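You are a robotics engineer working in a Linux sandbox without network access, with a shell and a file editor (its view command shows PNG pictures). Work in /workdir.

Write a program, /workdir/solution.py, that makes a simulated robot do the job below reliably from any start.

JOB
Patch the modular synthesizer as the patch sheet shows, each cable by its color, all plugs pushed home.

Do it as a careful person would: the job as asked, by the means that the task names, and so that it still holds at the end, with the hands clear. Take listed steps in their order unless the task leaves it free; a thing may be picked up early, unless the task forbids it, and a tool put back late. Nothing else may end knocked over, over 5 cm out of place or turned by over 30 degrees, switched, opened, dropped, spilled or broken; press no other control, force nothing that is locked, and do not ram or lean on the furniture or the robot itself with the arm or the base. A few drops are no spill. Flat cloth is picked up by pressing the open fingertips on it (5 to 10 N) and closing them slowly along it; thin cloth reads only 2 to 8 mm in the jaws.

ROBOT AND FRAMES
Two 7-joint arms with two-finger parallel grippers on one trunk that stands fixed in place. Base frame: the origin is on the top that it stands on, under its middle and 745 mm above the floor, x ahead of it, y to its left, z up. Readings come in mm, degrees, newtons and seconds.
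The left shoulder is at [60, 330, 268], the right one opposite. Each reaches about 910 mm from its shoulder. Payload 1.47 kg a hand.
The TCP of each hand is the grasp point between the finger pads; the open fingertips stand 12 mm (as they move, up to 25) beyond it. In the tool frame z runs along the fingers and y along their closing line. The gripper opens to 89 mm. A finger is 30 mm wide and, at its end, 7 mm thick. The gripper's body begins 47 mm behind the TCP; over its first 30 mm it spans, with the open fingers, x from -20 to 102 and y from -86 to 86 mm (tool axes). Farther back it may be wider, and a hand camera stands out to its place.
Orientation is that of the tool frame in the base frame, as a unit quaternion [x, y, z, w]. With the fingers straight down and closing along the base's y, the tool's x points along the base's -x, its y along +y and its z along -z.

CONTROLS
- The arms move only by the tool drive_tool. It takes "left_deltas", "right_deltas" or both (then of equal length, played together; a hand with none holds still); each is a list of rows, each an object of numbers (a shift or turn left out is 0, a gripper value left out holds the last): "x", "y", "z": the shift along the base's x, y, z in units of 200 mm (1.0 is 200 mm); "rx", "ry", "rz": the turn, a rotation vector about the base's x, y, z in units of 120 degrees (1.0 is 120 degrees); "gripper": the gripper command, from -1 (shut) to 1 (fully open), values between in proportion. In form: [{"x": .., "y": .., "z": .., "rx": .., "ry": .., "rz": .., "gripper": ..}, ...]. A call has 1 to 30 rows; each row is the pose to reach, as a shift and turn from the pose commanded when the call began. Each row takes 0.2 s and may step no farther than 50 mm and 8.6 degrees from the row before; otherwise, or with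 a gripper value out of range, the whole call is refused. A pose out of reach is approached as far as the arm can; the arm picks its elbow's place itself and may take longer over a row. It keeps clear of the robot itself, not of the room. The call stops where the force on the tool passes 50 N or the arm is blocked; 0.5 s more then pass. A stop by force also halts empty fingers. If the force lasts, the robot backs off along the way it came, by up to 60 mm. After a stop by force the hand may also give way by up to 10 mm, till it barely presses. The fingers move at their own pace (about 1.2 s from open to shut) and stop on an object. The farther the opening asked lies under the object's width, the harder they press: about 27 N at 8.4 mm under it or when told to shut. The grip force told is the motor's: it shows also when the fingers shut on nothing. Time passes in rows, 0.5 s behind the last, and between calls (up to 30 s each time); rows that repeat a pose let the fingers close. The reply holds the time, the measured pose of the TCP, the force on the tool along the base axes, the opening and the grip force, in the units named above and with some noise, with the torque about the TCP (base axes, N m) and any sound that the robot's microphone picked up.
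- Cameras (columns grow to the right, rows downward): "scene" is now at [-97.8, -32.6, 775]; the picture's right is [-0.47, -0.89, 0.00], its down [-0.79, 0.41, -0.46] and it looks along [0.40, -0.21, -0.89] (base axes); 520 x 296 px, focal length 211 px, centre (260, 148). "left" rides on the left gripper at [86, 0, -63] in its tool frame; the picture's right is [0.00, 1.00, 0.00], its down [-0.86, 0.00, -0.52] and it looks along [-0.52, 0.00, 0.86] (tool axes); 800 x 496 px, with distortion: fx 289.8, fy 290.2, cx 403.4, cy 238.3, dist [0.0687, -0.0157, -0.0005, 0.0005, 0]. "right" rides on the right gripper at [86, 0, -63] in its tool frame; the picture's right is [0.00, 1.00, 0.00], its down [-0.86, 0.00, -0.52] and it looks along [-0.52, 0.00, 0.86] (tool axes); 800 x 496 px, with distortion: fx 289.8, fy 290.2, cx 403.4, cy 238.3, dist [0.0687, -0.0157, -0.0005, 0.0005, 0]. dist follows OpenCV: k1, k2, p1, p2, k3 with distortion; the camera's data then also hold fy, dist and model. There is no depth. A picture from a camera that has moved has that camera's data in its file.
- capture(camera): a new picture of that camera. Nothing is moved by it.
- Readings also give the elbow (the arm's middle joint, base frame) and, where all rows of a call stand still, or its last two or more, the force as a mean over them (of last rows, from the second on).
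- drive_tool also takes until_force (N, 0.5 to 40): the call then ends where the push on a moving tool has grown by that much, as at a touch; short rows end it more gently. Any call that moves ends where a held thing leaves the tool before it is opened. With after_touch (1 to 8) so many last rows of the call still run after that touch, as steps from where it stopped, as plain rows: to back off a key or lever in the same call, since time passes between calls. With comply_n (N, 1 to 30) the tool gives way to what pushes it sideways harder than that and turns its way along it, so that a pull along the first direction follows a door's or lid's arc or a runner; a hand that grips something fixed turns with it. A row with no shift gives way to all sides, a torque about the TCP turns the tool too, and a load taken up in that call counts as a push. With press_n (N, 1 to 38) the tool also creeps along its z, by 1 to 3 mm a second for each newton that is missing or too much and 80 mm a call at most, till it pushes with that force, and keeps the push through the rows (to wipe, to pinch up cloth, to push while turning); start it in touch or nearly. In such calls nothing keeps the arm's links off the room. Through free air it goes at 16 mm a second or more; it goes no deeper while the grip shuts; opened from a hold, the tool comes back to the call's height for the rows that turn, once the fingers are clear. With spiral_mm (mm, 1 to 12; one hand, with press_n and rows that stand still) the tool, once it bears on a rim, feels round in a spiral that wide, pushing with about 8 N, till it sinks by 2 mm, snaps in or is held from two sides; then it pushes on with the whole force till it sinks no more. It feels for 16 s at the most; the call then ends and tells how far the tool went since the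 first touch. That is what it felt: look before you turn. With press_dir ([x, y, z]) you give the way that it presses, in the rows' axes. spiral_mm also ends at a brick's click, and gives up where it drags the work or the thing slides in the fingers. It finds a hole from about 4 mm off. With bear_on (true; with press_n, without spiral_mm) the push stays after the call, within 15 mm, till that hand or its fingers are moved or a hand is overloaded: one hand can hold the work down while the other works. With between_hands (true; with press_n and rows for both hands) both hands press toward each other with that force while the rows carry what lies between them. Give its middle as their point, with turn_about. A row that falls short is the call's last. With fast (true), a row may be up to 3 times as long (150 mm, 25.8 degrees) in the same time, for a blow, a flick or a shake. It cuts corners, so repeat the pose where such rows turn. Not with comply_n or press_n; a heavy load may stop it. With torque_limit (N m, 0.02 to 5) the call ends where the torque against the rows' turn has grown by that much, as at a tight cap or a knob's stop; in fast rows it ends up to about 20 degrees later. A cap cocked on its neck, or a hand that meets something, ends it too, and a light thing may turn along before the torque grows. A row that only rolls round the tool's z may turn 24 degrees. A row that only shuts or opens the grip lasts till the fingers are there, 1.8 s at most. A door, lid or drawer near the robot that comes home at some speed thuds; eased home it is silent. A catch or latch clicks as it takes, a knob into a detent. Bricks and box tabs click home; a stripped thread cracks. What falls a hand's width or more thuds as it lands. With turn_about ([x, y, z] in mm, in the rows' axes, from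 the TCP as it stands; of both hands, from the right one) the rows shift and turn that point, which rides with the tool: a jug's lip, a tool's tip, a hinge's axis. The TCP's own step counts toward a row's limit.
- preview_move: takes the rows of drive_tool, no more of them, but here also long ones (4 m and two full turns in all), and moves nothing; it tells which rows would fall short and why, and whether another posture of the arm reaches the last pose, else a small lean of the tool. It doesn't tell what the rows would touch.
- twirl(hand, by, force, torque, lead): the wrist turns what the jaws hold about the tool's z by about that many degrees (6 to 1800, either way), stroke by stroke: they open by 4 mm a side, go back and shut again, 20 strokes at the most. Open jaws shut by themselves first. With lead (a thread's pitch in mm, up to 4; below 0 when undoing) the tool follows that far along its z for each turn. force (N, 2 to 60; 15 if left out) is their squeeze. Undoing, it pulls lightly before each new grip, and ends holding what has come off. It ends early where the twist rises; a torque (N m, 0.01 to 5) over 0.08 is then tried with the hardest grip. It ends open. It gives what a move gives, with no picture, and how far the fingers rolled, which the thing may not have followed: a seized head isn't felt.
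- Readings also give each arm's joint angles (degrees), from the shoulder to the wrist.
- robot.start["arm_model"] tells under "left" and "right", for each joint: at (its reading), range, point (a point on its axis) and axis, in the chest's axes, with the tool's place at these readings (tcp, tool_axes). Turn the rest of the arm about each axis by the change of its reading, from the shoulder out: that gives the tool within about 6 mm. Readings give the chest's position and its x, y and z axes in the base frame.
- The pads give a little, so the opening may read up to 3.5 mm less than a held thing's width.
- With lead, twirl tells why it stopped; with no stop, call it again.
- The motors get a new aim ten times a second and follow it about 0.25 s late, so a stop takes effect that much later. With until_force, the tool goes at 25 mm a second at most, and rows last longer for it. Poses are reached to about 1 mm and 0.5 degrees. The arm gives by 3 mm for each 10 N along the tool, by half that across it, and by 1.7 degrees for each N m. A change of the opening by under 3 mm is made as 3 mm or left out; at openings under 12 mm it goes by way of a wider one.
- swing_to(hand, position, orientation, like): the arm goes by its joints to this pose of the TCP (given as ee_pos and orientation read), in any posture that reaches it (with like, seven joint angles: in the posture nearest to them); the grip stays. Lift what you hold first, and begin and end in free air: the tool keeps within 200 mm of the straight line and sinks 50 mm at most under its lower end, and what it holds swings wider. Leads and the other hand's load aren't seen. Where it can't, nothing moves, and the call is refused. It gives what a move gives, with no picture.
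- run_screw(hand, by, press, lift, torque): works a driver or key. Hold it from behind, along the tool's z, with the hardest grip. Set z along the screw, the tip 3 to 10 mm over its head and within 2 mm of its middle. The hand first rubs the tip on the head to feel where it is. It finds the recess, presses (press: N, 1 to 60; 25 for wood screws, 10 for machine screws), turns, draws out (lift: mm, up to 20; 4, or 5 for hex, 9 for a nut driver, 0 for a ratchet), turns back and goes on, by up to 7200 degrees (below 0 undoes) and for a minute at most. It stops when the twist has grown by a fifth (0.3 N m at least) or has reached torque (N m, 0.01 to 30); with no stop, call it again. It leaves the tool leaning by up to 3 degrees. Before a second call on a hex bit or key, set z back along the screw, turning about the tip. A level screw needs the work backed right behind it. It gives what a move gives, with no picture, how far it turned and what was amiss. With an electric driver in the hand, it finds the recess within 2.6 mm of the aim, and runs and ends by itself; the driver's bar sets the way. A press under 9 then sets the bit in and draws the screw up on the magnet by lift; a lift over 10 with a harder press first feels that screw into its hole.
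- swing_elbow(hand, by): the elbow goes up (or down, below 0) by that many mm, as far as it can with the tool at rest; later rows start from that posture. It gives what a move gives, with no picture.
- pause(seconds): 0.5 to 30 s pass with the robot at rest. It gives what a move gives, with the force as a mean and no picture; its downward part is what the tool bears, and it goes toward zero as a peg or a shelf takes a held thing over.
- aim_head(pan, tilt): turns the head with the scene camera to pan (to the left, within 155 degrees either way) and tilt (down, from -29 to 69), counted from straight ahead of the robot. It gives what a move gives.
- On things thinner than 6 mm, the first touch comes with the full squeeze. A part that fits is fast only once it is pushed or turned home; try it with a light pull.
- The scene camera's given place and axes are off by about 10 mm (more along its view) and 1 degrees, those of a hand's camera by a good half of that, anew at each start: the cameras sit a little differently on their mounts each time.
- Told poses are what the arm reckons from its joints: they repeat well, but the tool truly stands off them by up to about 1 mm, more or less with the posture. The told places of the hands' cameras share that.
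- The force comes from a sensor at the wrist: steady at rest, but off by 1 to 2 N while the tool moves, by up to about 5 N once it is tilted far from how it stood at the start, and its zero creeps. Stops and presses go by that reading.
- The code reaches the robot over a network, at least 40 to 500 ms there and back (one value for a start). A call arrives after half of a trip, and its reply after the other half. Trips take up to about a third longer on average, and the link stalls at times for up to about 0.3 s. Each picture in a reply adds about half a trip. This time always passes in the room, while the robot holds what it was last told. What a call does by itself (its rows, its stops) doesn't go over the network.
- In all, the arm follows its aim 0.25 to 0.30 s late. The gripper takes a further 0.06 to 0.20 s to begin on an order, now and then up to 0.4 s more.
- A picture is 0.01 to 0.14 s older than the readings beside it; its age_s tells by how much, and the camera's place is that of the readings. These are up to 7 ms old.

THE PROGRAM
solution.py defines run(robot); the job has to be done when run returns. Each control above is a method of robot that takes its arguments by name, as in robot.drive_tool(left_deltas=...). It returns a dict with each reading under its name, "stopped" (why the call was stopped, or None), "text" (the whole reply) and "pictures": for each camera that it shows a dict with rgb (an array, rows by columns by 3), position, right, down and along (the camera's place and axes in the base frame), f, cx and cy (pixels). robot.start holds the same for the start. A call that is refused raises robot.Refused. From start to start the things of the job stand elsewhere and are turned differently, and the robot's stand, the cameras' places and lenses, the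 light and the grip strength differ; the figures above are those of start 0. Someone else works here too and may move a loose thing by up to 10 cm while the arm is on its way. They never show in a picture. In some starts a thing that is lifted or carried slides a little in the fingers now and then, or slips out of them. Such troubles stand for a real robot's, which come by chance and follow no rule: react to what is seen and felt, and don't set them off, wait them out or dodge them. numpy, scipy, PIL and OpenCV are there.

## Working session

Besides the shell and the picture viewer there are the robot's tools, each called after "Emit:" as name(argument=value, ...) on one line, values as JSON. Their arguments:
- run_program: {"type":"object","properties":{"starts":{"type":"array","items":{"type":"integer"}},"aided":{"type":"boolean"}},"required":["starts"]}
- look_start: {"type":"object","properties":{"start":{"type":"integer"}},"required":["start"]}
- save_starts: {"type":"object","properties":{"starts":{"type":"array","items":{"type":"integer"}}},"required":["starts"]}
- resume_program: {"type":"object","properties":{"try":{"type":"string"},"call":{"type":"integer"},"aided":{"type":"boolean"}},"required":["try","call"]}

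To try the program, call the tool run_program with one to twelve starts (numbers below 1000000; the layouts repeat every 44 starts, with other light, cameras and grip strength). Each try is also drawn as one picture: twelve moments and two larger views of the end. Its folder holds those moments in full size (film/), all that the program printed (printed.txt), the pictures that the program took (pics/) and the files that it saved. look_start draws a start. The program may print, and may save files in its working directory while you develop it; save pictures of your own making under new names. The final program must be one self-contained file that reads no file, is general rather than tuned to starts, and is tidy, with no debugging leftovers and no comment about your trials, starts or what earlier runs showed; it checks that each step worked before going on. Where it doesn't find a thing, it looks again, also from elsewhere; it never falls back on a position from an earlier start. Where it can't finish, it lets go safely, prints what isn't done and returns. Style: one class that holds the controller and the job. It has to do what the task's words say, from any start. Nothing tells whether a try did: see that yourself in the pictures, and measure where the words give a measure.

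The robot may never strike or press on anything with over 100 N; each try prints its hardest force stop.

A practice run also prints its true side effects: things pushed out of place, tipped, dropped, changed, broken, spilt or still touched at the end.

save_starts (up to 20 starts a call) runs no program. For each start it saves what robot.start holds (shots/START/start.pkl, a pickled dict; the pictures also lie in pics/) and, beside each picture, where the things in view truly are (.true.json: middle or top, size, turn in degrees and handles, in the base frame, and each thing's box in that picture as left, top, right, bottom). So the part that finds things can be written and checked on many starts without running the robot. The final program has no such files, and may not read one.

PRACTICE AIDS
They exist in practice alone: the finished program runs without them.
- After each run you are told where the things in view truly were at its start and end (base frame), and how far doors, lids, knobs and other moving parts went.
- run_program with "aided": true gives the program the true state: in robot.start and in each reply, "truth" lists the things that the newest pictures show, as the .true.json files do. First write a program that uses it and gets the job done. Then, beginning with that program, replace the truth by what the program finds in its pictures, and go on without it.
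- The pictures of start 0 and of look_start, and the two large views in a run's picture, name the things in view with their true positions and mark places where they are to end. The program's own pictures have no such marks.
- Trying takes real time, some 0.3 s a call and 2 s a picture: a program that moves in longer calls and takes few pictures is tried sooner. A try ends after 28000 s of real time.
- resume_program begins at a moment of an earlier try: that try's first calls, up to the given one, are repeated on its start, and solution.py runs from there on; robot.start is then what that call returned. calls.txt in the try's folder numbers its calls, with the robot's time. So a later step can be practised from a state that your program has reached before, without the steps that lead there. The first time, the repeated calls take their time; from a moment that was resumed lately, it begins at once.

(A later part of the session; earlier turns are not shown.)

```bash
cd /workdir && wc -l dev/core.py && sed -n 1,460p dev/core.py
```

```text
1363 dev/core.py
"""Patch a modular synthesizer as its patch sheet shows.

The left hand's camera reads the sheet; the right hand does the rest. It takes a plug
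with the fingers leaning far over, so that the plug can be stood upright, lifts the cable
till it hangs free, and lays the other plug down where that one can be taken in turn.
Both pins are first set lightly into their jacks, so that the first can be drawn out
again if the second is out of reach; then each plug is pushed home by its boot.

Lengths are in mm, angles in degrees. A hand's pose is (x, y, z, yaw, tilt, roll): yaw
is the bearing of its camera side, and tilt leans the wrist toward that side. A plug is
given by the middle of its barrel's front face and by its axis toward the tip.
"""
from collections import Counter, namedtuple
from contextlib import suppress
from itertools import product
from types import SimpleNamespace

import cv2
import numpy as np
from scipy.ndimage import gaussian_filter
from scipy.optimize import least_squares
from scipy.spatial.transform import Rotation

UP = np.array([0.0, 0.0, 1.0])

# The panel, from the middle of its long row of jacks: x toward the knobs, y to the left.
JACK_NAMES = ("CLOCK GATE", "CLOCK RESET", "WOBBLE SINE", "WOBBLE SQUARE", "OSCILLATOR PITCH",
              "OSCILLATOR RAMP", "FILTER IN", "FILTER OUT", "ENVELOPE GATE", "ENVELOPE OUT",
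              "AMPLIFIER IN", "AMPLIFIER OUT", "OSCILLATOR PULSE", "FILTER SWEEP",
              "AMPLIFIER LEVEL")
JACKS = np.array([(176 - 32 * k) * 1j for k in range(12)] + [-44 + 32j, -44 - 32j, -44 - 160j])
KNOBS = 52 + 1j * np.arange(-160, 161, 64)
CASE_FRONT, CASE_BACK, CASE_SIDE, PANEL_SIDE = -80, 95, 204, 192
BOARD_FRONT, BOARD_BACK, BOARD_RIGHT, BOARD_LEFT = -102, 167, -367, 433
BOARD_Z, PANEL_Z, CHEEK_Z, KNOB_Z = 9.0, 54.8, 58.0, 67.0
SHEET_LEAN = 30.0

# A plug and its cable.
PIN, BARREL, BOOT, RADIUS = 14.0, 26.0, 10.0, 5.0
PIN_RADIUS, CABLE = 1.75, 340.0
UNSEATED, FIRM_PUSH = 5.0, 41.0
# Per colour: lowest and highest hue, and the saturation at which it counts half.
COLOURS = {"red": (-22, 8, 0.42), "yellow": (42, 78, 0.5), "green": (105, 175, 0.35),
           "blue": (203, 238, 0.48), "pink": (-85, -24, 0.28)}

# The hand.
FULL_OPENING, PLUG_OPENING = 88.7, 19.0
PAD_HALF_WIDTH, PAD_END = 16.0, 25.0
WRIST_BACK, WRIST_ASIDE, WRIST_NEAREST = 247.0, 76.0, 150.0
TRAVEL_Z, HANG_Z = 185.0, 505.0

# A grasp: the angle between the fingers and the plug, the TCP's way behind the barrel's
# front, by how much the closing jaws turn the plug, whether the camera is on the cable's
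# side, and how far above the plug's underside the fingertips may come to rest.
Grasp = namedtuple("Grasp", "lean back skew flip spare", defaults=(0, False, 3.0))
PATCHING_GRASPS = ([Grasp(30, 30), Grasp(40, 29)]
                   + [Grasp(*how, skew) for how in ((30, 30), (40, 29)) for skew in (16, -16)]
                   + [Grasp(48, 26, skew) for skew in (0, 16, -16)])
CARRYING_GRASPS = [Grasp(lean, 14, 0, flip, spare) for lean, spare in ((90, 3), (70, 3), (110, 3), (90, 4))
                   for flip in (False, True)]


def unit(vector):
    return vector / np.linalg.norm(vector, axis=-1, keepdims=True)


def wrap(angle):
    return (angle + 180) % 360 - 180


def bearing(vector):
    return np.degrees(np.arctan2(vector[1], vector[0]))


def turn(yaw, tilt=0.0, roll=0.0):
    return Rotation.from_euler("ZYX", [yaw, tilt, roll], degrees=True).as_matrix()


def tool_axes(pose):
    return turn(*pose[3:]) * [1, -1, -1]


def make_pose(point, yaw, tilt):
    return np.array([*point, yaw, tilt, 0.0])


def raised(pose, by):
    return pose + [0, 0, by, 0, 0, 0]


def drawn_back(pose, by):
    """The pose shifted level toward its camera's side."""
    return pose + [*(by * turn(pose[3])[:, 0]), 0, 0, 0]


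def plane(origin, yaw=0.0, tilt=0.0):
    return SimpleNamespace(origin=np.array(origin, float), axes=turn(yaw, tilt), yaw=yaw)


def on_plane(frame, spots, height=0.0):
    """Points in space for spots (x + iy) of a plane."""
    spots = np.asarray(spots)
    local = np.stack([spots.real, spots.imag, np.full(spots.shape, height)], -1)
    return frame.origin + local @ frame.axes.T


def in_plane(frame, points):
    local = (points - frame.origin) @ frame.axes
    return local[..., 0] + 1j * local[..., 1]


def lattice(half_x, half_y, step):
    return (np.arange(-half_x, half_x + step / 2, step)[:, None]
            + 1j * np.arange(-half_y, half_y + step / 2, step))


def barrel_middle(plug):
    return plug.front - BARREL / 2 * plug.axis


def boot_end(plug):
    return plug.front - (BARREL + BOOT) * plug.axis


def pitch(plug):
    return np.degrees(np.arcsin(-plug.axis[2]))


def swung(plug, yaw, tilt=0.0):
    """The plug turned about the middle of its barrel."""
    axis = turn(bearing(plug.axis) + yaw, pitch(plug) + tilt)[:, 0]
    return SimpleNamespace(**{**vars(plug), "front": barrel_middle(plug) + BARREL / 2 * axis, "axis": axis})


def reversed_ends(plug):
    """The front and axis of a plug that fills the same place the other way round."""
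    return plug.front - 30 * plug.axis, -plug.axis


def underside(plug):
    """The height of the plug's lowest point."""
    return min(plug.front[2] + min(0, -BARREL * plug.axis[2]) - RADIUS * np.hypot(*plug.axis[:2]),
               plug.front[2] + PIN * plug.axis[2] - PIN_RADIUS)


def pad_reach(angle):
    """How far the pads reach from the TCP in a direction at that angle to the fingers."""
    return PAD_END * abs(np.cos(np.radians(angle))) + PAD_HALF_WIDTH * abs(np.sin(np.radians(angle)))


def drawn_round(way, side, floor):
    """How a plug ends up whose cable is laid out on that floor, that way and then to that side.

    Gives the shift from where its tip was set down to its barrel's middle, and its cable's way.
    """
    along, aside, twist = (11, 4, 8) if floor == PANEL_Z else (17, 25, 26)
    return way * (along + 1j * aside * side), way * np.exp(1j * np.radians(twist * side))


def hand_shell(opening):
    """Points on the outside of the gripper and its camera, in the tool frame."""
    inner = opening / 2
    boxes = [(-16, 16, inner, inner + 7, -15, PAD_END), (-10, 10, inner, inner + 12, -15, 10),
             (-8, 8, inner, inner + 20, -25, -15), (-8, 8, inner, inner + 36, -35, -26),
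             (-8, 8, inner, inner + 53, -60, -37), (-18, 30, 0, 52, -110, -50),
             (-38, 38, 0, 45, -200, -140), (-58, -18, 0, 15, -130, -85),
             (74, 96, 0, 20, -105, -71), (96, 112, 0, 20, -105, -88)]
    half = np.concatenate([
        np.stack(np.meshgrid(*[np.linspace(low, high, 2 + int((high - low) // 9))
                               for low, high in np.reshape(box, (3, 2))]), -1).reshape(-1, 3)
        for box in boxes])
    return np.concatenate([half, half * [1, -1, 1]])


def project(view, points):
    local = (points - view.place) @ view.axes
    depth = np.maximum(local[..., 2], 1e-3)
    x, y = local[..., 0] / depth, local[..., 1] / depth
    k1, k2, p1, p2, k3 = view.dist
    r = np.minimum(x * x + y * y, 3.0)
    gain = 1 + r * (k1 + r * (k2 + r * k3))
    xy = np.clip(x * y, -2, 2)
    bent = np.stack([x * gain + 2 * p1 * xy + p2 * (r + 2 * np.minimum(x * x, r)),
                     y * gain + 2 * p2 * xy + p1 * (r + 2 * np.minimum(y * y, r))], -1)
    return np.clip(bent * view.focal + view.centre, -9999, 9999)


def sample(view, image, points):
    """The image's values at a 2-D array of points; NaN where they aren't in view."""
    return cv2.remap(image, project(view, points).astype(np.float32), None, cv2.INTER_LINEAR,
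                     borderMode=cv2.BORDER_CONSTANT, borderValue=(np.nan,) * 3)


def balanced(view):
    """The picture without its colour cast."""
    return cv2.GaussianBlur(view.rgb / view.white.astype(np.float32), (0, 0), 0.6)


def stain(view, colour):
    """How much each pixel is of that colour (0 to 1); NaN behind the fingers."""
    if colour not in view.stains:
        hue, saturation, value = cv2.split(cv2.cvtColor(balanced(view), cv2.COLOR_RGB2HSV))
        glare = np.clip((view.rgb.max(2) - 238) / 14, 0, 1)
        low, high, half = COLOURS[colour]
        inside = (high - low) / 2 + 9 * glare - abs(wrap(hue - (low + high) / 2))
        share = (np.clip(0.5 + inside / 4, 0, 1)
                 * np.clip(0.5 + (saturation - half * (1 - 0.28 * glare)) / 0.3, 0, 1)
                 * np.clip((saturation * value - 8) / 10, 0, 1))
        strength = share * saturation * value
        share *= np.clip(2.2 * strength / (cv2.dilate(strength, np.ones((5, 5))) + 1e-3) - 0.55, 0, 1)
        view.stains[colour] = np.where(view.hidden, np.nan, share).astype(np.float32)
    return view.stains[colour]


def vividness(view, but=None):
    """Where the view shows any strong colour but the one given; NaN behind the fingers."""
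    image = balanced(view)
    vivid = np.ptp(image, axis=2) / (image.max(2) + 30) > 0.27
    if but:
        vivid &= cv2.dilate(np.nan_to_num(stain(view, but)), np.ones((5, 5))) < 0.3
    return np.where(view.hidden, np.nan, vivid).astype(np.float32)


def peaks(score, spots, floor, apart):
    """The spots of the score's local maxima, between the lattice's points."""
    def between(before, here, after):
        return (before - after) / (2 * (before - 2 * here + after) - 1e-9)

    top = (score == cv2.dilate(score, np.ones((apart, apart)))) & (score > floor)
    step = (spots[1, 0] - spots[0, 0]).real
    return np.array([spots[i, j] + step * (between(*score[i - 1:i + 2, j])
                                           + 1j * between(*score[i, j - 1:j + 2]))
                     for i, j in np.argwhere(top[1:-1, 1:-1]) + 1], complex)


def find_rings(view, frame, spots):
    """Empty jacks: flat rings with a dark hole."""
    step = (spots[1, 0] - spots[0, 0]).real
    radius = abs(lattice(8.0, 8.0, step))
    inside = (radius < 8.3).astype(np.float32)
    blur = np.clip(0.8 * np.linalg.norm(frame.origin - view.place) / view.focal[0], 0.35, 0.8)
    shapes = [inside] + [cv2.GaussianBlur((radius < r) * 1.0, (0, 0), blur / step) * inside
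                         for r in (6.0, 2.1)]
    basis, upper = np.linalg.qr(np.reshape(shapes, (3, -1)).T)
    basis = (basis * np.sign(np.diag(upper))).T.reshape(3, *radius.shape).astype(np.float32)
    image = np.nan_to_num(sample(view, view.rgb.mean(2), on_plane(frame, spots)) - 100)
    level, ring, hole = (cv2.filter2D(image, -1, kernel) for kernel in basis)
    spread = abs(cv2.filter2D(image * image, -1, inside) - level ** 2) + 4 * inside.sum()
    explained = (ring ** 2 + hole ** 2) / spread * (hole < -0.1 * abs(ring))
    return peaks(explained, spots, 0.6, len(radius) // 2)


def find_dots(view, frame, spots):
    """The coloured dots of the sheet's diagram."""
    radius = abs(lattice(13.0, 13.0, (spots[1, 0] - spots[0, 0]).real))
    disc, around = radius < 6, (radius > 10) & (radius < 13)
    saturation = np.ptp(view.rgb, axis=2) / (view.rgb.max(2) + 20)
    image = np.nan_to_num(sample(view, saturation, on_plane(frame, spots)))
    score = cv2.filter2D(image, -1, (disc / disc.sum() - around / around.sum()).astype(np.float32))
    return peaks(score, spots, 0.13, len(radius))


def match_layout(view, frame, marks, slack, within):
    """Lay the panel's pattern of jacks and stripes over marks seen in a plane.

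    Its scale may be off by the slack, and its middle lies within that way of the origin.
    The layout is `gain * JACKS + shift`; `found` maps jacks to their marks.
    """
    first, second = np.triu_indices(len(marks), 1)
    one, other = np.nonzero(abs(JACKS[:, None] - JACKS) > 60)
    gain = (marks[first] - marks[second])[:, None] / (JACKS[one] - JACKS[other])
    shift = marks[first][:, None] - gain * JACKS[one]
    likely = (abs(np.log(abs(gain))) < slack) & (abs(np.angle(gain)) < 0.6) & (abs(shift) < within)
    gain, shift = gain[likely][:20000, None], shift[likely][:20000, None]
    if not len(gain):
        return None
    gaps = abs((gain * JACKS + shift)[..., None] - marks)
    hits = np.clip(1.5 - gaps.min(2) / 4, 0, 1).sum(1)
    seams = (np.arange(-60, 80, 20)[:, None] + 1j * np.arange(128, -129, -64)).ravel()
    shade = np.log(view.rgb.mean(2) + 10)
    left, right = (sample(view, shade, on_plane(frame, gain * (seams + side) + shift))
                   for side in (7j, -7j))
    contrast = (right - left) * np.tile([2, -2, 2, -2, 2], 7)
    stripes = np.nan_to_num(np.clip(contrast, -1, 1)).mean(1)
    best = (hits + 8 * stripes).argmax()
    found = {k: marks[gap.argmin()] for k, gap in enumerate(gaps[best]) if gap.min() < 5}
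    if len(found) < 4 or stripes[best] < 0.3:
        return None
    gain, shift = np.polyfit(JACKS[list(found)], list(found.values()), 1)
    return SimpleNamespace(gain=gain, shift=shift, found=found, frame=frame,
                           score=hits[best] + 8 * stripes[best])


def colour_cast(view, layout):
    """The colour of the light modules, which stands for white."""
    spots = lattice(12, 24, 4).ravel() + 26 + 1j * np.array([[96], [-32], [-160]])
    points = on_plane(layout.frame, layout.gain * spots + layout.shift)
    colours = sample(view, view.rgb, points).reshape(-1, 3)
    colours = colours[np.isfinite(colours).all(1)] + 1
    return np.median(colours / colours.mean(1, keepdims=True), 0)


def outline_gap(view, pixels, front, axis, with_cable):
    """How far the pixels lie outside the plug's outline."""
    across = unit(np.cross(axis, front - view.place))
    angles = np.linspace(0, 2 * np.pi, 12, endpoint=False)[:, None]
    ring = np.cos(angles) * across + np.sin(angles) * np.cross(axis, across)
    parts = [((0, RADIUS), (BARREL, RADIUS)), ((BARREL, 4.0), (BARREL + BOOT, 2.7))]
    if with_cable:
        parts.append(((BARREL + BOOT, 2.0), (BARREL + BOOT + 12, 2.0)))
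    gaps = []
    for part in parts:
        corners = project(view, np.concatenate([front - back * axis + r * ring for back, r in part]))
        hull = corners[cv2.convexHull(corners.astype(np.float32), returnPoints=False)[:, 0]]
        edges = np.roll(hull, -1, 0) - hull
        normals = edges[:, ::-1] * [1, -1] / (np.linalg.norm(edges, axis=1, keepdims=True) + 1e-9)
        gaps.append((pixels @ normals.T - (hull * normals).sum(1)).max(1))
    return np.min(gaps, 0)


def plug_window(view, colour, front, axis, margin):
    """The visible pixels on and round a plug, their stain, and the plug's visible share."""
    ends = project(view, np.array([front, front - (BARREL + BOOT) * axis]))
    scale = view.focal[0] / np.linalg.norm(front - view.place)
    reach = min((RADIUS + margin) * scale * 1.6, 80)
    image = stain(view, colour)
    if (ends < 0).any() or (ends >= image.shape[::-1]).any():
        return None
    low = np.maximum(ends.min(0) - reach, 0).astype(int)
    high = np.minimum(ends.max(0) + reach, image.shape[::-1]).astype(int)
    pixels = np.stack(np.meshgrid(*map(np.arange, low, high)), -1).reshape(-1, 2)
    values = image[pixels[:, 1], pixels[:, 0]]
    gap = outline_gap(view, pixels, front, axis, False)
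    behind = (pixels - ends[1]) @ unit(ends[1] - ends[0] + 1e-6) > 0
    keep = (gap < margin * scale) & np.isfinite(values) & ~(behind & (gap > 0))
    if keep[gap < 0].sum() < max(0.7 * (gap < 0).sum(), 20):
        return None
    return SimpleNamespace(view=view, pixels=pixels[keep], values=values[keep], gap=gap[keep])


def fit_plug(views, colour, front, axis, sigma, upward=UP):
    """Fit the plug's outline to its colour in the views.

    `sigma` tells how far it may be off: along, aside, upward, and its axis aside and upward.
    """
    aside = unit(np.cross(upward, axis))
    basis = np.array([axis, aside, np.cross(axis, aside)])

    def posed(change):
        return front + change[:3] @ basis, unit(axis + np.radians(change[3:]) @ basis[1:])

    def misfit(change, windows, softness):
        gaps = [outline_gap(w.view, w.pixels, *posed(change), True) for w in windows]
        return np.concatenate([0.3 * (0.5 - 0.5 * np.tanh(gap / softness) - w.values)
                               for gap, w in zip(gaps, windows)] + [change / sigma])

    def windows_at(change, margin):
        return [w for view in views if (w := plug_window(view, colour, *posed(change), margin))]

    change = np.zeros(5)
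    for margin, softness in ((9, 2.5), (4, 1.2)):
        change = change + least_squares(
            lambda step, *args: misfit(change + step - 1, *args), np.ones(5), diff_step=0.02,
            args=(windows_at(change, margin), softness), max_nfev=12, xtol=3e-3).x - 1
    parts = [(w.values[w.gap < -0.7], w.values[w.gap > 1]) for w in windows_at(change, 3.5)]
    qualities = [(inside.mean() - outside.mean()) / max(np.percentile(inside, 85), 0.6)
                 for inside, outside in parts if inside.size and outside.size]
    front, axis = posed(change)
    return SimpleNamespace(colour=colour, front=front, axis=axis, views=len(qualities),
                           quality=np.mean(qualities) if qualities else 0.0, change=change)


def see_pin(views, front, axis):
    """Compare the pin of a plug that rides with the camera to the plug given, as of the last view.

    Its outline stays in place while the background changes. Gives how far it lies ahead and to
    the picture's right, and how far its tip leans toward the camera, which shows in its length;
    that is None if the tip isn't made out.
    """
    def edges(order):
        slopes = gaussian_filter(np.log(strips + 15), (0, 3, 2.5, 0), order)
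        return np.minimum(np.linalg.norm(slopes, axis=3), 0.1)

    along, across = np.arange(-12, 30, 0.125), np.arange(-6, 6.1, 0.125)
    sight = unit(front - views[-1].place)
    slant = sight @ axis / np.linalg.norm(np.cross(sight, axis))
    points = front + along[:, None, None] * axis + np.outer(across, unit(np.cross(sight, axis)))
    strips = np.nan_to_num([sample(views[-1], view.rgb / view.white, points) for view in views])
    chroma = np.ptp(strips, axis=3) / (strips.max(3) + 8)
    ends, flanks = edges((0, 1, 0, 0)), edges((0, 0, 1, 0))
    shaft = (np.sqrt(np.roll(flanks, 13, 2) * np.roll(flanks, -13, 2)) * (chroma < 0.55)).mean(0)
    k = np.argmax(shaft[(along > 5) & (along < 12)].mean(0) * (abs(across) < 2.6))
    fading = gaussian_filter(np.median(chroma[..., k - 5:k + 6].mean(2), 0), 4, order=1)
    ahead = along[np.argmin(fading * (abs(along - RADIUS * slant) < 9))] - RADIUS * slant
    cap = ends[..., k - 4:k + 5].mean(2) - 0.7 * np.minimum(ends[..., k - 24], ends[..., k + 24])
    cap *= (cap > 0) & (gaussian_filter((chroma[..., k] > 0.55) * 1.0, (0, 6)) < 0.05)
    ending = np.correlate(shaft[:, k], np.repeat([0, 1, 0, -1, 0], [8, 22, 14, 22, 15]) / 22, "same")
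    leans = np.degrees((along - ahead - PIN - 0.1) / (RADIUS + PIN * slant + 2.3))
    score = (cap.mean(0) + ending) * (abs(leans) < 25)
    return ahead, across[k], leans[score.argmax()] if score.max() > 0.04 else None


def plug_guesses(views, colour, middle):
    """Where the views agree on something of a lying plug's colour and shape; best first."""
    spots, patch = lattice(210, 330, 1.5), lattice(30, 30, 1.5)
    kernels = []
    for yaw in range(0, 360, 15):
        local = patch * np.exp(-1j * np.radians(yaw))
        back, aside = 14 - local.real, abs(local.imag)
        radius = np.interp(back, [-1, 0, BARREL, BARREL + 1, BARREL + BOOT, 42], [0, 5, 5, 4, 2.5, 2])
        inside = (aside < radius) & (back < 42)
        around = ~inside & (aside < radius + 5) & (back > -7) & (back < BARREL + BOOT)
        kernels.append((yaw, (inside / inside.sum() - around / around.sum()).astype(np.float32)))
    guesses = []
    for height in (RADIUS, BOARD_Z + RADIUS, 25, 36, 48, PANEL_Z + RADIUS):
        level = plane([*middle[:2], height])
        layers = np.array([sample(view, stain(view, colour), on_plane(level, spots)) for view in views])
        seen = np.isfinite(layers).sum(0)
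        image = (np.nansum(layers, 0) / np.maximum(seen, 2)).astype(np.float32)
        scores = np.array([cv2.filter2D(image, -1, kernel) for _, kernel in kernels])
        score = scores.max(0)
        for i, j in np.argwhere((score == cv2.dilate(score, np.ones((7, 7)))) & (score > 0.36)):
            axis = turn(kernels[scores[:, i, j].argmax()][0])[:, 0]
            guesses.append((score[i, j], on_plane(level, spots[i, j]) + 14 * axis, axis))
    return [guess[1:] for guess in sorted(guesses, key=lambda guess: -guess[0])]


class Patcher:
    """Drives the robot through the job. A step that goes wrong raises RuntimeError."""

    def __init__(self, robot):
        self.robot = robot
        self.reading = robot.start
        self.yaw = {"left": -180.0, "right": -180.0}
        self.shoulder = (np.array(robot.start["chest position"])
                         + robot.start["arm_model"]["right"]["point"][0])
        self.mount = {"left": np.zeros(6), "right": np.zeros(6)}
        self.white = {"left": np.ones(3), "right": np.ones(3)}
        self.shell = hand_shell(PLUG_OPENING)
        self.sheet = None
        self.panel = None
        self.patch = {}
        self.plugged = {}
        self.snapped = set()
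        self.home = set()
        self.vain_pushes = Counter()
        self.balks = Counter()
        self.rakes = Counter()
        self.last_seen = {}
        self.rests = {}
        self.missed = []
        self.poor_stations = []
        self.held = None
        self.off_centre = []

    # ---- the arms

    def pose(self, hand="right"):
        axes = Rotation.from_quat(self.reading[hand + "_orientation"]).as_matrix()
        angles = Rotation.from_matrix(axes * [1, -1, -1]).as_euler("ZYX", degrees=True)
```

```bash
cd /workdir && sed -n 460,900p dev/core.py
```

```text
        angles = Rotation.from_matrix(axes * [1, -1, -1]).as_euler("ZYX", degrees=True)
        angles[0] = self.yaw[hand] + wrap(angles[0] - self.yaw[hand])
        return np.array([*self.reading[hand + "_ee_pos"], *angles])

    def force(self):
        return np.array(self.reading["right_contact_force"])

    def drive(self, rows, hand="right", **options):
        self.reading = self.robot.drive_tool(**{hand + "_deltas": rows}, **options)
        return self.reading

    def rows(self, poses, hand="right"):
        here = self.pose(hand)
        rows, twist = [], np.zeros(3)
        for pose in poses:
            short = Rotation.from_matrix(tool_axes(pose) @ tool_axes(here).T).as_rotvec(degrees=True)
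            twist = min(short, short - 360 * unit(short + 1e-9), key=lambda way: np.linalg.norm(way - twist))
            values = np.concatenate([(pose[:3] - here[:3]) / 200, twist / 120])
            rows.append(dict(zip(("x", "y", "z", "rx", "ry", "rz"), values.tolist())))
        return rows

    def path(self, goals, stride, sweep, hand="right"):
        poses = [self.pose(hand)]
        for goal in goals:
            way = goal - poses[-1]
            count = max(np.linalg.norm(way[:3]) / stride, np.linalg.norm(way[3:]) / sweep, 1)
            poses += list(np.linspace(poses[-1], goal, int(np.ceil(count)) + 1)[1:])
        return poses[1:]

    def move(self, *goals, hand="right", stride=40.0, tolerance=4.0, **options):
        """Go through the poses in free air and make sure of having arrived."""
        poses = self.path(goals, stride, 7.5, hand)
        for first in range(0, len(poses), 22):
            leg = poses[first:first + 22]
            start = self.pose(hand)
            stopped = self.drive(self.rows(leg, hand), hand, **options)["stopped"]
            reached = self.reading[hand + "_ee_pos"]
            passed = [start, *leg] if stopped else leg[-1:]
            self.yaw[hand] = min(passed, key=lambda pose: np.linalg.norm(pose[:3] - reached))[3]
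            miss = abs(self.pose(hand) - leg[-1]).max()
            if stopped or miss > (tolerance if leg[-1] is poses[-1] else 6):
                raise RuntimeError(f"the {hand} hand didn't get there ({stopped or 'out of reach'})")

    def feel(self, goal, force, stride=2.0):
        """Go toward the pose till something is touched; tell whether it was."""
        rows = self.rows(self.path([goal], stride, 7.5))
        return bool(self.drive(rows[:30], until_force=force)["stopped"])

    def nudge(self, shift):
        return self.drive(self.rows([self.pose() + [*shift, 0, 0, 0]]))

    def grip(self, opening, hand="right"):
        self.drive([{"gripper": 2 * opening / FULL_OPENING - 1}], hand)

    def reachable(self, *goals):
        reply = self.robot.preview_move(right_deltas=self.rows(self.path(goals, 400, 60)))
        return "fall short" not in reply["text"]

    def wound(self, pose):
        """The pose with its yaw in the wrist's range; None if the arm can hardly take it."""
        wrist = pose[:3] - WRIST_BACK * tool_axes(pose)[:, 2] - self.shoulder
        twist = wrap(pose[3] - bearing(wrist))
        folded = np.hypot(np.hypot(*wrist[:2]) - WRIST_ASIDE, wrist[2]) < WRIST_NEAREST
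        if folded or abs(twist) > 172:
            return None
        return make_pose(pose[:3], bearing(wrist) + twist, pose[4])

    def route(self, goal):
        """Poses that lead up, over the synthesizer with the hand upright, and down to the goal."""
        here = self.pose()
        above_here, above_goal = (make_pose([*pose[:2], max(pose[2], TRAVEL_Z)], *pose[3:5])
                                  for pose in (here, goal))
        if abs(goal[3] - here[3]) < 50 and abs(goal[4] - here[4]) < 50:
            return [above_here, above_goal, goal]
        upright = []
        for pose, share in ((here, 0.3), (goal, 0.7)):
            x, y = here[:2] + share * (goal[:2] - here[:2])
            upright.append(make_pose([max(x, self.shoulder[0] + 205), y, max(goal[2], 230)], pose[3], 0))
        return [above_here, *upright, above_goal, goal]

    def travel(self, goal, **options):
        self.move(*self.route(goal), **options)

    def unwind(self):
        """Bring the arm back to its plain posture, if it can, once the upper arm has turned far round."""
        joints, pose = self.reading["right_joint angles"], self.pose()
        if abs(joints[2]) > 80:
            heading = bearing(pose[:3] - self.shoulder)
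            with suppress(self.robot.Refused):
                self.reading = self.robot.swing_to(
                    hand="right", position=self.reading["right_ee_pos"],
                    orientation=self.reading["right_orientation"],
                    like=[heading, -15, 0, joints[3], 0, joints[5], heading - pose[3]])

    # ---- the cameras

    def look(self, hand="right"):
        picture = self.robot.capture(camera=hand)["pictures"][hand]
        axes = np.column_stack([picture["right"], picture["down"], picture["along"]])
        view = SimpleNamespace(
            rgb=picture["rgb"].astype(np.float32), white=self.white[hand], stains={},
            told=(np.array(picture["position"], float), Rotation.from_matrix(axes).as_matrix()),
            focal=np.array([picture["f"], picture.get("fy", picture["f"])]),
            centre=np.array([picture["cx"], picture["cy"]]), dist=picture.get("dist", np.zeros(5)))
        self.place_camera(view, self.mount[hand])
        view.hidden = self.finger_mask(view, hand)
        return view

    @staticmethod
    def place_camera(view, mount):
        place, axes = view.told
        view.place = place + axes @ mount[:3]
        view.axes = axes @ Rotation.from_rotvec(mount[3:], degrees=True).as_matrix()

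    def finger_mask(self, view, hand):
        pose, opening = self.pose(hand), self.reading[hand + "_opening"]
        inner, end = opening / 2 + 0.5, PAD_END + 1 - 12 * (opening / FULL_OPENING) ** 2
        outline = np.array([(x, inner + aside, z) for x in (-PAD_HALF_WIDTH, PAD_HALF_WIDTH)
                            for aside, z in ((0, end), (10, end), (0, -45), (55, -45))])
        mask = np.zeros(view.rgb.shape[:2], np.uint8)
        for side in (1, -1):
            corners = project(view, pose[:3] + (outline * [1, side, 1]) @ tool_axes(pose).T)
            cv2.fillConvexPoly(mask, cv2.convexHull(np.round(corners).astype(np.int32)), 1)
        return mask > 0

    # ---- finding things

    def read_sheet(self):
        """Read the patch from the sheet's diagram, till two views of it agree."""
        self.move(make_pose([*self.pose("left")[:2], 380], -180, 0), hand="left")
        readings = []
        for x, y, tilt in ((300, -130, 25), (320, -220, 25), (330, -40, 25), (270, -200, 15),
                           (260, 20, 15), (350, -150, 32)):
            self.move(make_pose([x, y, 380], -180, tilt), hand="left", tolerance=40)
            patch = self.read_diagram(self.look("left"))
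            if patch and patch in readings:
                self.patch = patch
                break
            readings.append(patch)
        self.move(make_pose([330, 400, 400], -100, 0), hand="left", tolerance=40)
        if not self.patch:
            raise RuntimeError("the patch sheet can't be read")

    def read_diagram(self, view):
        layouts = []
        for yaw in range(-24, 25, 6):
            frame = plane([565, -220, 156], yaw, SHEET_LEAN - 90)
            marks = find_dots(view, frame, lattice(140, 460, 1.0))
            layouts.append(match_layout(view, frame, marks, 0.3, 400))
        if not any(layouts):
            return None
        layout = max(filter(None, layouts), key=lambda layout: layout.score)
        view.white = colour_cast(view, layout)
        spots = [layout.found.get(k, layout.gain * jack + layout.shift) for k, jack in enumerate(JACKS)]
        discs = on_plane(layout.frame, np.array(spots)[:, None] + lattice(3, 3, 1.5).ravel())
        shares = {colour: sample(view, stain(view, colour), discs).mean(1) for colour in COLOURS}
        patch = {colour: np.flatnonzero(share > 0.45).tolist() for colour, share in shares.items()}
        patch = {colour: jacks for colour, jacks in patch.items() if jacks}
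        if not np.isfinite(shares["red"]).all() or any(len(jacks) != 2 for jacks in patch.values()):
            return None
        middle = view.place + (on_plane(layout.frame, layout.shift) - view.place) / abs(layout.gain)
        self.sheet = plane(middle, layout.frame.yaw)
        return patch

    def sight_panel(self, view):
        """The panel's layout in the view; once known, it is sought less than two modules away."""
        frame, within = (self.panel, 112) if self.panel else (plane([260, -300, PANEL_Z]), 400)
        return match_layout(view, frame, find_rings(view, frame, lattice(190, 210 + within / 2, 0.5)),
                            0.15, within)

    def calibrate(self):
        """Find the panel and, from its jacks seen from three sides, how the camera sits."""
        self.panel = None
        for x, y, yaw in ((275, -400, -90), (300, -300, 0), (280, -520, -90), (300, -150, 0)):
            self.travel(make_pose([x, y, 230], yaw, 0))
            view = self.look()
            layout = self.sight_panel(view)
            if layout and len(layout.found) >= 8:
                break
        else:
            raise RuntimeError("the synthesizer isn't found")
        self.panel = plane(on_plane(layout.frame, layout.shift), np.angle(layout.gain, True))
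        self.white["right"] = view.white = colour_cast(view, layout)
        sightings = [(view, layout)]
        for spot, z, yaw, tilt in ((25 - 60j, 135, -85, 0), (20, 130, 0, 30), (40, 150, 0, 5),
                                   (25 + 60j, 135, 85, 0)):
            point = [max(on_plane(self.panel, spot)[0], 285), on_plane(self.panel, spot)[1], z]
            self.move(make_pose(point, yaw, tilt), tolerance=20)
            view = self.look()
            sightings.append((view, self.sight_panel(view)))
        sightings = [(view, list(layout.found),
                      project(view, on_plane(layout.frame, list(layout.found.values()))))
                     for view, layout in sightings if layout and len(layout.found) >= 6]

        def misfit(guess):
            errors = [guess[4:7] / 7, guess[7:] / 0.6, [(guess[2] - PANEL_Z) / 0.4]]
            for view, jacks, pixels in sightings:
                self.place_camera(view, guess[4:])
                seen = project(view, on_plane(plane(guess[:3], guess[3]), JACKS[jacks]))
                errors.append((seen - pixels).ravel() / 0.5)
            return np.concatenate(errors)

        fit = least_squares(misfit, [*self.panel.origin, self.panel.yaw, *np.zeros(6)], loss="soft_l1")
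        if len(sightings) < 3 or np.median(abs(fit.fun)) > 2.5:
            raise RuntimeError("the views of the synthesizer disagree")
        self.panel, self.mount["right"] = plane(fit.x[:3], fit.x[3]), fit.x[4:]

    def track_panel(self, view):
        """Follow the synthesizer, should it have been moved; tell whether it was."""
        layout = self.sight_panel(view)
        if not layout or len(layout.found) < 5 or layout.score < 11:
            return False
        marks = on_plane(layout.frame, list(layout.found.values()))
        moved = np.median(abs(in_plane(self.panel, marks) - JACKS[list(layout.found)])) > 4
        if moved:
            self.panel = plane(on_plane(self.panel, layout.shift),
                               self.panel.yaw + np.angle(layout.gain, True))
        return moved

    def review(self, views):
        """Note the jacks whose plugs the views show to have come out."""
        for jack, colour in list(self.plugged.items()):
            frame = plane(on_plane(self.panel, JACKS[jack]), self.panel.yaw)
            barrel = frame.origin + np.arange(10, 26, 2)[None, :, None] * UP
            shares = np.array([sample(view, stain(view, colour), barrel).mean() for view in views])
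            if np.isfinite(shares).sum() < 2 or np.nanmax(shares) > 0.15:
                continue
            rings = np.concatenate([find_rings(view, frame, lattice(14, 14, 0.5)) for view in views])
            if jack not in self.home or (abs(rings) < 3).any():
                self.note_empty(jack)

    def note_empty(self, jack):
        del self.plugged[jack]
        self.snapped.discard(jack)
        self.home.discard(jack)

    def vantage(self, aside, z, out=0.0):
        x, y, _ = on_plane(self.panel, 40 + 1j * aside)
        return make_pose([max(x, 280) + out, y, z], 0, 0)

    def look_from(self, poses):
        """Views from the poses, beginning at the nearer end, with the fingers out of the way."""
        if abs(poses[-1][1] - self.pose()[1]) < abs(poses[0][1] - self.pose()[1]):
            poses = poses[::-1]
        views = []
        for pose in poses:
            self.travel(pose, tolerance=15)
            if self.reading["right_opening"] < FULL_OPENING - 10:
                self.grip(FULL_OPENING)
            self.unwind()
            views.append(self.look())
        self.track_panel(min(views, key=lambda view: abs(view.place[1] - self.panel.origin[1])))
        self.review(views)
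        return views

    def overview(self):
        """Look over the whole board and note roughly where along it each colour lies."""
        views = self.look_from([self.vantage(aside, 270) for aside in (-250, 0, 270)])
        spots = lattice(130, 520, 3.0) + 30
        points = on_plane(plane([*self.panel.origin[:2], 25], self.panel.yaw), spots)
        for colour in self.patch:
            thin = [cv2.morphologyEx(np.nan_to_num(sample(view, stain(view, colour), points)),
                                     cv2.MORPH_TOPHAT, np.ones((7, 7))) > 0.5 for view in views]
            along = np.convolve(np.sum(thin, (0, 1)), np.hanning(41), "same")
            self.last_seen[colour] = spots[0, along.argmax()].imag
        return views

    def find_plugs(self, colour, search):
        """Yield the colour's loose plugs, place by place, first where it was last seen."""
        first = self.last_seen[colour]
        others = sorted(range(-330, 421, 150), key=lambda aside: abs(aside - first))
        for aside in [first] + others[:search]:
            aside = np.clip(aside, -370, 370)
            middle = self.vantage(aside, 200, -35 if abs(aside) > 200 else 45)
            views = self.look_from([self.vantage(aside - 65, 185), middle, self.vantage(aside + 65, 185)])
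            yield self.pick_out(views, colour)

    def pick_out(self, views, colour):
        """The loose plugs of the colour that the views show; best first."""
        def in_line(middle, other):
            return any(np.linalg.norm(np.cross(unit(other - view.place), middle - other)) < 7
                       for view in views)

        taken = [on_plane(self.panel, JACKS[jack], height) for jack, other in self.plugged.items()
                 for height in (8, 18, 28) if other == colour]
        fits, tried = [], []
        for front, axis in plug_guesses(views, colour, self.pose()[:3]):
            if len(tried) < 10 and all(np.linalg.norm(front - other) > 8 for other in tried):
                tried.append(front)
                plug = fit_plug(views, colour, front, axis, [10, 10, 15, 20, 25])
                fits.append(plug)
                if plug.quality > 0.6:
                    fits.append(fit_plug(views, colour, *reversed_ends(plug), [10, 10, 15, 20, 25]))
        plugs = []
        for plug in sorted(fits, key=lambda plug: -plug.quality - 0.05 * plug.views):
            middle = barrel_middle(plug)
            known = any(in_line(middle, other) or np.linalg.norm(middle - other) < 12 for other in taken)
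            if plug.views >= 2 and plug.quality > 0.75 and not known:
                plugs.append(self.settle(views, plug))
                taken += [plug.front - back * plug.axis for back in (4, 13, 22, 31)]
        return plugs[:2]

    def settle(self, views, plug):
        """The plug as lying flat on what is under it, if the views agree with that."""
        flat = swung(plug, 0, -pitch(plug))
        floor = PANEL_Z if flat.front[2] > 40 else BOARD_Z if flat.front[2] > 9.5 else 0
        if abs(pitch(plug)) > 14 or abs(flat.front[2] - RADIUS - floor) > 4:
            return plug
        flat.front[2] = floor + RADIUS
        flat = fit_plug(views, plug.colour, flat.front, flat.axis, [6, 6, 0.03, 10, 0.1])
        return flat if flat.quality > plug.quality - 0.04 else plug

    # ---- planning

    def ground(self, points, margin, standing):
        """The height of what is under the points, grown by the margin, with plugs in those jacks."""
        spots = in_plane(self.panel, points)
        x, y = spots.real, abs(spots.imag)
        case = (x > CASE_FRONT - margin) & (x < CASE_BACK + margin) & (y < CASE_SIDE + margin)
        height = np.where(case, np.where(y > PANEL_SIDE - margin, CHEEK_Z, PANEL_Z), BOARD_Z)
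        height[abs(spots[..., None] - KNOBS).min(-1) < 11 + margin] = KNOB_Z + 2
        for jack in standing:
            gap = abs(spots - JACKS[jack]) - margin
            height[gap < RADIUS] = PANEL_Z + UNSEATED + BARREL
            height[gap < 3] = PANEL_Z + UNSEATED + BARREL + BOOT + 4
        height[np.hypot(points[..., 0] - 20, points[..., 1]) < 85 + margin] = np.inf
        spots = in_plane(self.sheet, points)
        slope = self.sheet.origin[2] + (spots.real + 25) / np.tan(np.radians(SHEET_LEAN))
        return np.maximum(height, np.where(abs(spots.imag) < 240, np.minimum(slope, 290), 0))

    def is_clear(self, pose, margin, floor, standing):
        """Whether the hand fits there; its fingertips may touch what lies below the floor."""
        points = pose[:3] + self.shell @ tool_axes(pose).T
        ground = self.ground(points, margin, standing)
        return ((points[:, 2] > ground) | (ground < floor)).all()

    def grasp_pose(self, plug, grasp, also=()):
        """The pose in which the pads reach round the plug; None if the hand can't get there."""
        plug = swung(plug, grasp.skew)
        tilt = grasp.lean - 90 + pitch(plug)
        across = turn(bearing(plug.axis), pitch(plug))[:, 2]
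        point = plug.front - grasp.back * plug.axis + (pad_reach(90 - grasp.lean) - 8) * across
        point[2] = max(point[2], underside(plug) + pad_reach(tilt))
        pose = self.wound(make_pose(point, bearing(plug.axis) + 180 * grasp.flip,
                                    -tilt if grasp.flip else tilt))
        if pose is None or tilt < -64:
            return None
        floor = max(underside(plug), BOARD_Z) + grasp.spare
        return pose if self.is_clear(pose, 3, floor, [*self.plugged, *also]) else None

    def choose(self, plugs, grasps):
        """A plug and a grasp for it that the arm can make and that hasn't failed twice."""
        def misses(plug):
            return sum(np.linalg.norm(plug.front - front) < 12 for front in self.missed)

        for allowed in (0, 1):
            for grasp in grasps:
                for plug in plugs:
                    pose = self.grasp_pose(plug, grasp) if misses(plug) == allowed else None
                    if pose is not None and self.reachable(*self.route(pose)):
                        return plug, grasp
        return None

    def lying(self, station):
        """The plug as it comes to lie at the station: the cable draws it round toward the jack."""
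        shift, way = drawn_round(station.way, np.sign(station.span), station.floor)
        middle = np.array([*on_plane(self.panel, station.tip + shift)[:2], station.floor + RADIUS])
        axis = -turn(self.panel.yaw + np.angle(way, True))[:, 0]
        return SimpleNamespace(front=middle + BARREL / 2 * axis, axis=axis)

    def stations(self, views, colour, jacks):
        """Places for the cable's loose plug while the other is in one of the jacks; best first.

        The plug's tip is set down at a spot, and the cable is laid from there in a U that
        starts out in the given way and spans the distance to the jack.
        """
        def room_at(free, shift, way):
            room = cv2.distanceTransform(free.astype(np.uint8), cv2.DIST_L2, 5) * step
            places = (shift + np.array([-22, 0, 22, 45]) * way) / step
            return np.min([np.roll(room, (-round(place.real), -round(place.imag)), (0, 1))
                           for place in places], 0)[::3, ::2].ravel()

        step = 3.0
        spots = lattice(150, 450, step) + 30
        tips = spots[::3, ::2].ravel()
        on_board = ((spots.real > BOARD_FRONT) & (spots.real < BOARD_BACK)
                    & (spots.imag > BOARD_RIGHT) & (spots.imag < BOARD_LEFT))
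        colours = [vividness(view, colour) for view in views]
        options = []
        for floor in (BOARD_Z, PANEL_Z):
            points = on_plane(plane([*self.panel.origin[:2], floor + 2], self.panel.yaw), spots)
            level = (self.ground(points, 0, [*self.plugged, *jacks]) == floor) & on_board
            clutter = np.fmin.reduce([sample(view, image, points) for view, image in zip(views, colours)])
            for way, side in product((1 + 0j, -1 + 0j), (1, -1)):
                to_edge = room_at(level, *drawn_round(way, side, floor))
                to_clutter = room_at(~(level & (clutter > 0.5)), *drawn_round(way, side, floor))
                for jack in jacks:
                    reach = (JACKS[jack] - tips) / way
                    cost = (2 * np.maximum(26 - to_edge, 0) + 2.5 * np.maximum(50 - to_clutter, 0)
                            + 0.6 * np.maximum(abs(side * reach.imag - 145) - 20, 0)
                            + 0.4 * np.maximum(abs(reach.real - 45) - 35, 0) + 30 * (way.real < 0)
                            + sum(0.7 * np.maximum(30 - abs(tips - poor), 0) for poor in self.poor_stations))
                    good = (to_edge > 12) & (abs(side * reach.imag - 170) < 70)
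                    options += [SimpleNamespace(tip=tips[k], way=way, span=reach[k].imag, floor=floor,
                                                jack=jack, cost=cost[k]) for k in np.flatnonzero(good)]
        return sorted(options, key=lambda station: station.cost)

    def laying_poses(self, station, offset):
        """The hand's way while it lays the cable, whose lower tip hangs at that offset."""
        touch = station.floor - offset[2]
        legs = ((0, HANG_Z), (0, touch + 25), (0, touch), (140, touch - 155),
                (140 + 1j * (station.span - 45 * np.sign(station.span)), max(station.floor + 145, TRAVEL_Z)))
        return [make_pose([*(on_plane(self.panel, station.tip + leg * station.way) - offset)[:2], z],
                          self.panel.yaw, 0) for leg, z in legs]

    def plan_station(self, views, colour, jacks):
        """The best station at which the plug can be taken even if it comes to lie a little off."""
        def risk(station):
            poses = self.laying_poses(station, np.array([-50, 0, -370]))
            if not all(self.is_clear(pose, 10, 0, self.plugged) for pose in poses):
                return np.inf
            plug = self.lying(station)
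            strays = [swung(plug, yaw) for yaw in (0, 0, 12, -12, 24, -24)]
            strays += [SimpleNamespace(front=plug.front + [x, y, 0], axis=plug.axis)
                       for x, y in ((12, 0), (-12, 0), (0, 14), (0, -14), (0, 26), (0, -26))]
            ranks = [next((rank for rank, grasp in enumerate(PATCHING_GRASPS)
                           if self.grasp_pose(stray, grasp, [station.jack]) is not None), 30)
                     for stray in strays]
            return 0.7 * sum(ranks)

        best, tried = SimpleNamespace(tip=None, cost=300), []
        for station in self.stations(views, colour, jacks):
            if station.cost > best.cost or len(tried) > 150:
                break
            if all(abs(station.tip - other.tip) > 10 or station.jack != other.jack for other in tried):
                tried.append(station)
                station.cost += risk(station)
                best = min(best, station, key=lambda option: option.cost)
        return best

    def upright_pose(self, point, yaw):
```

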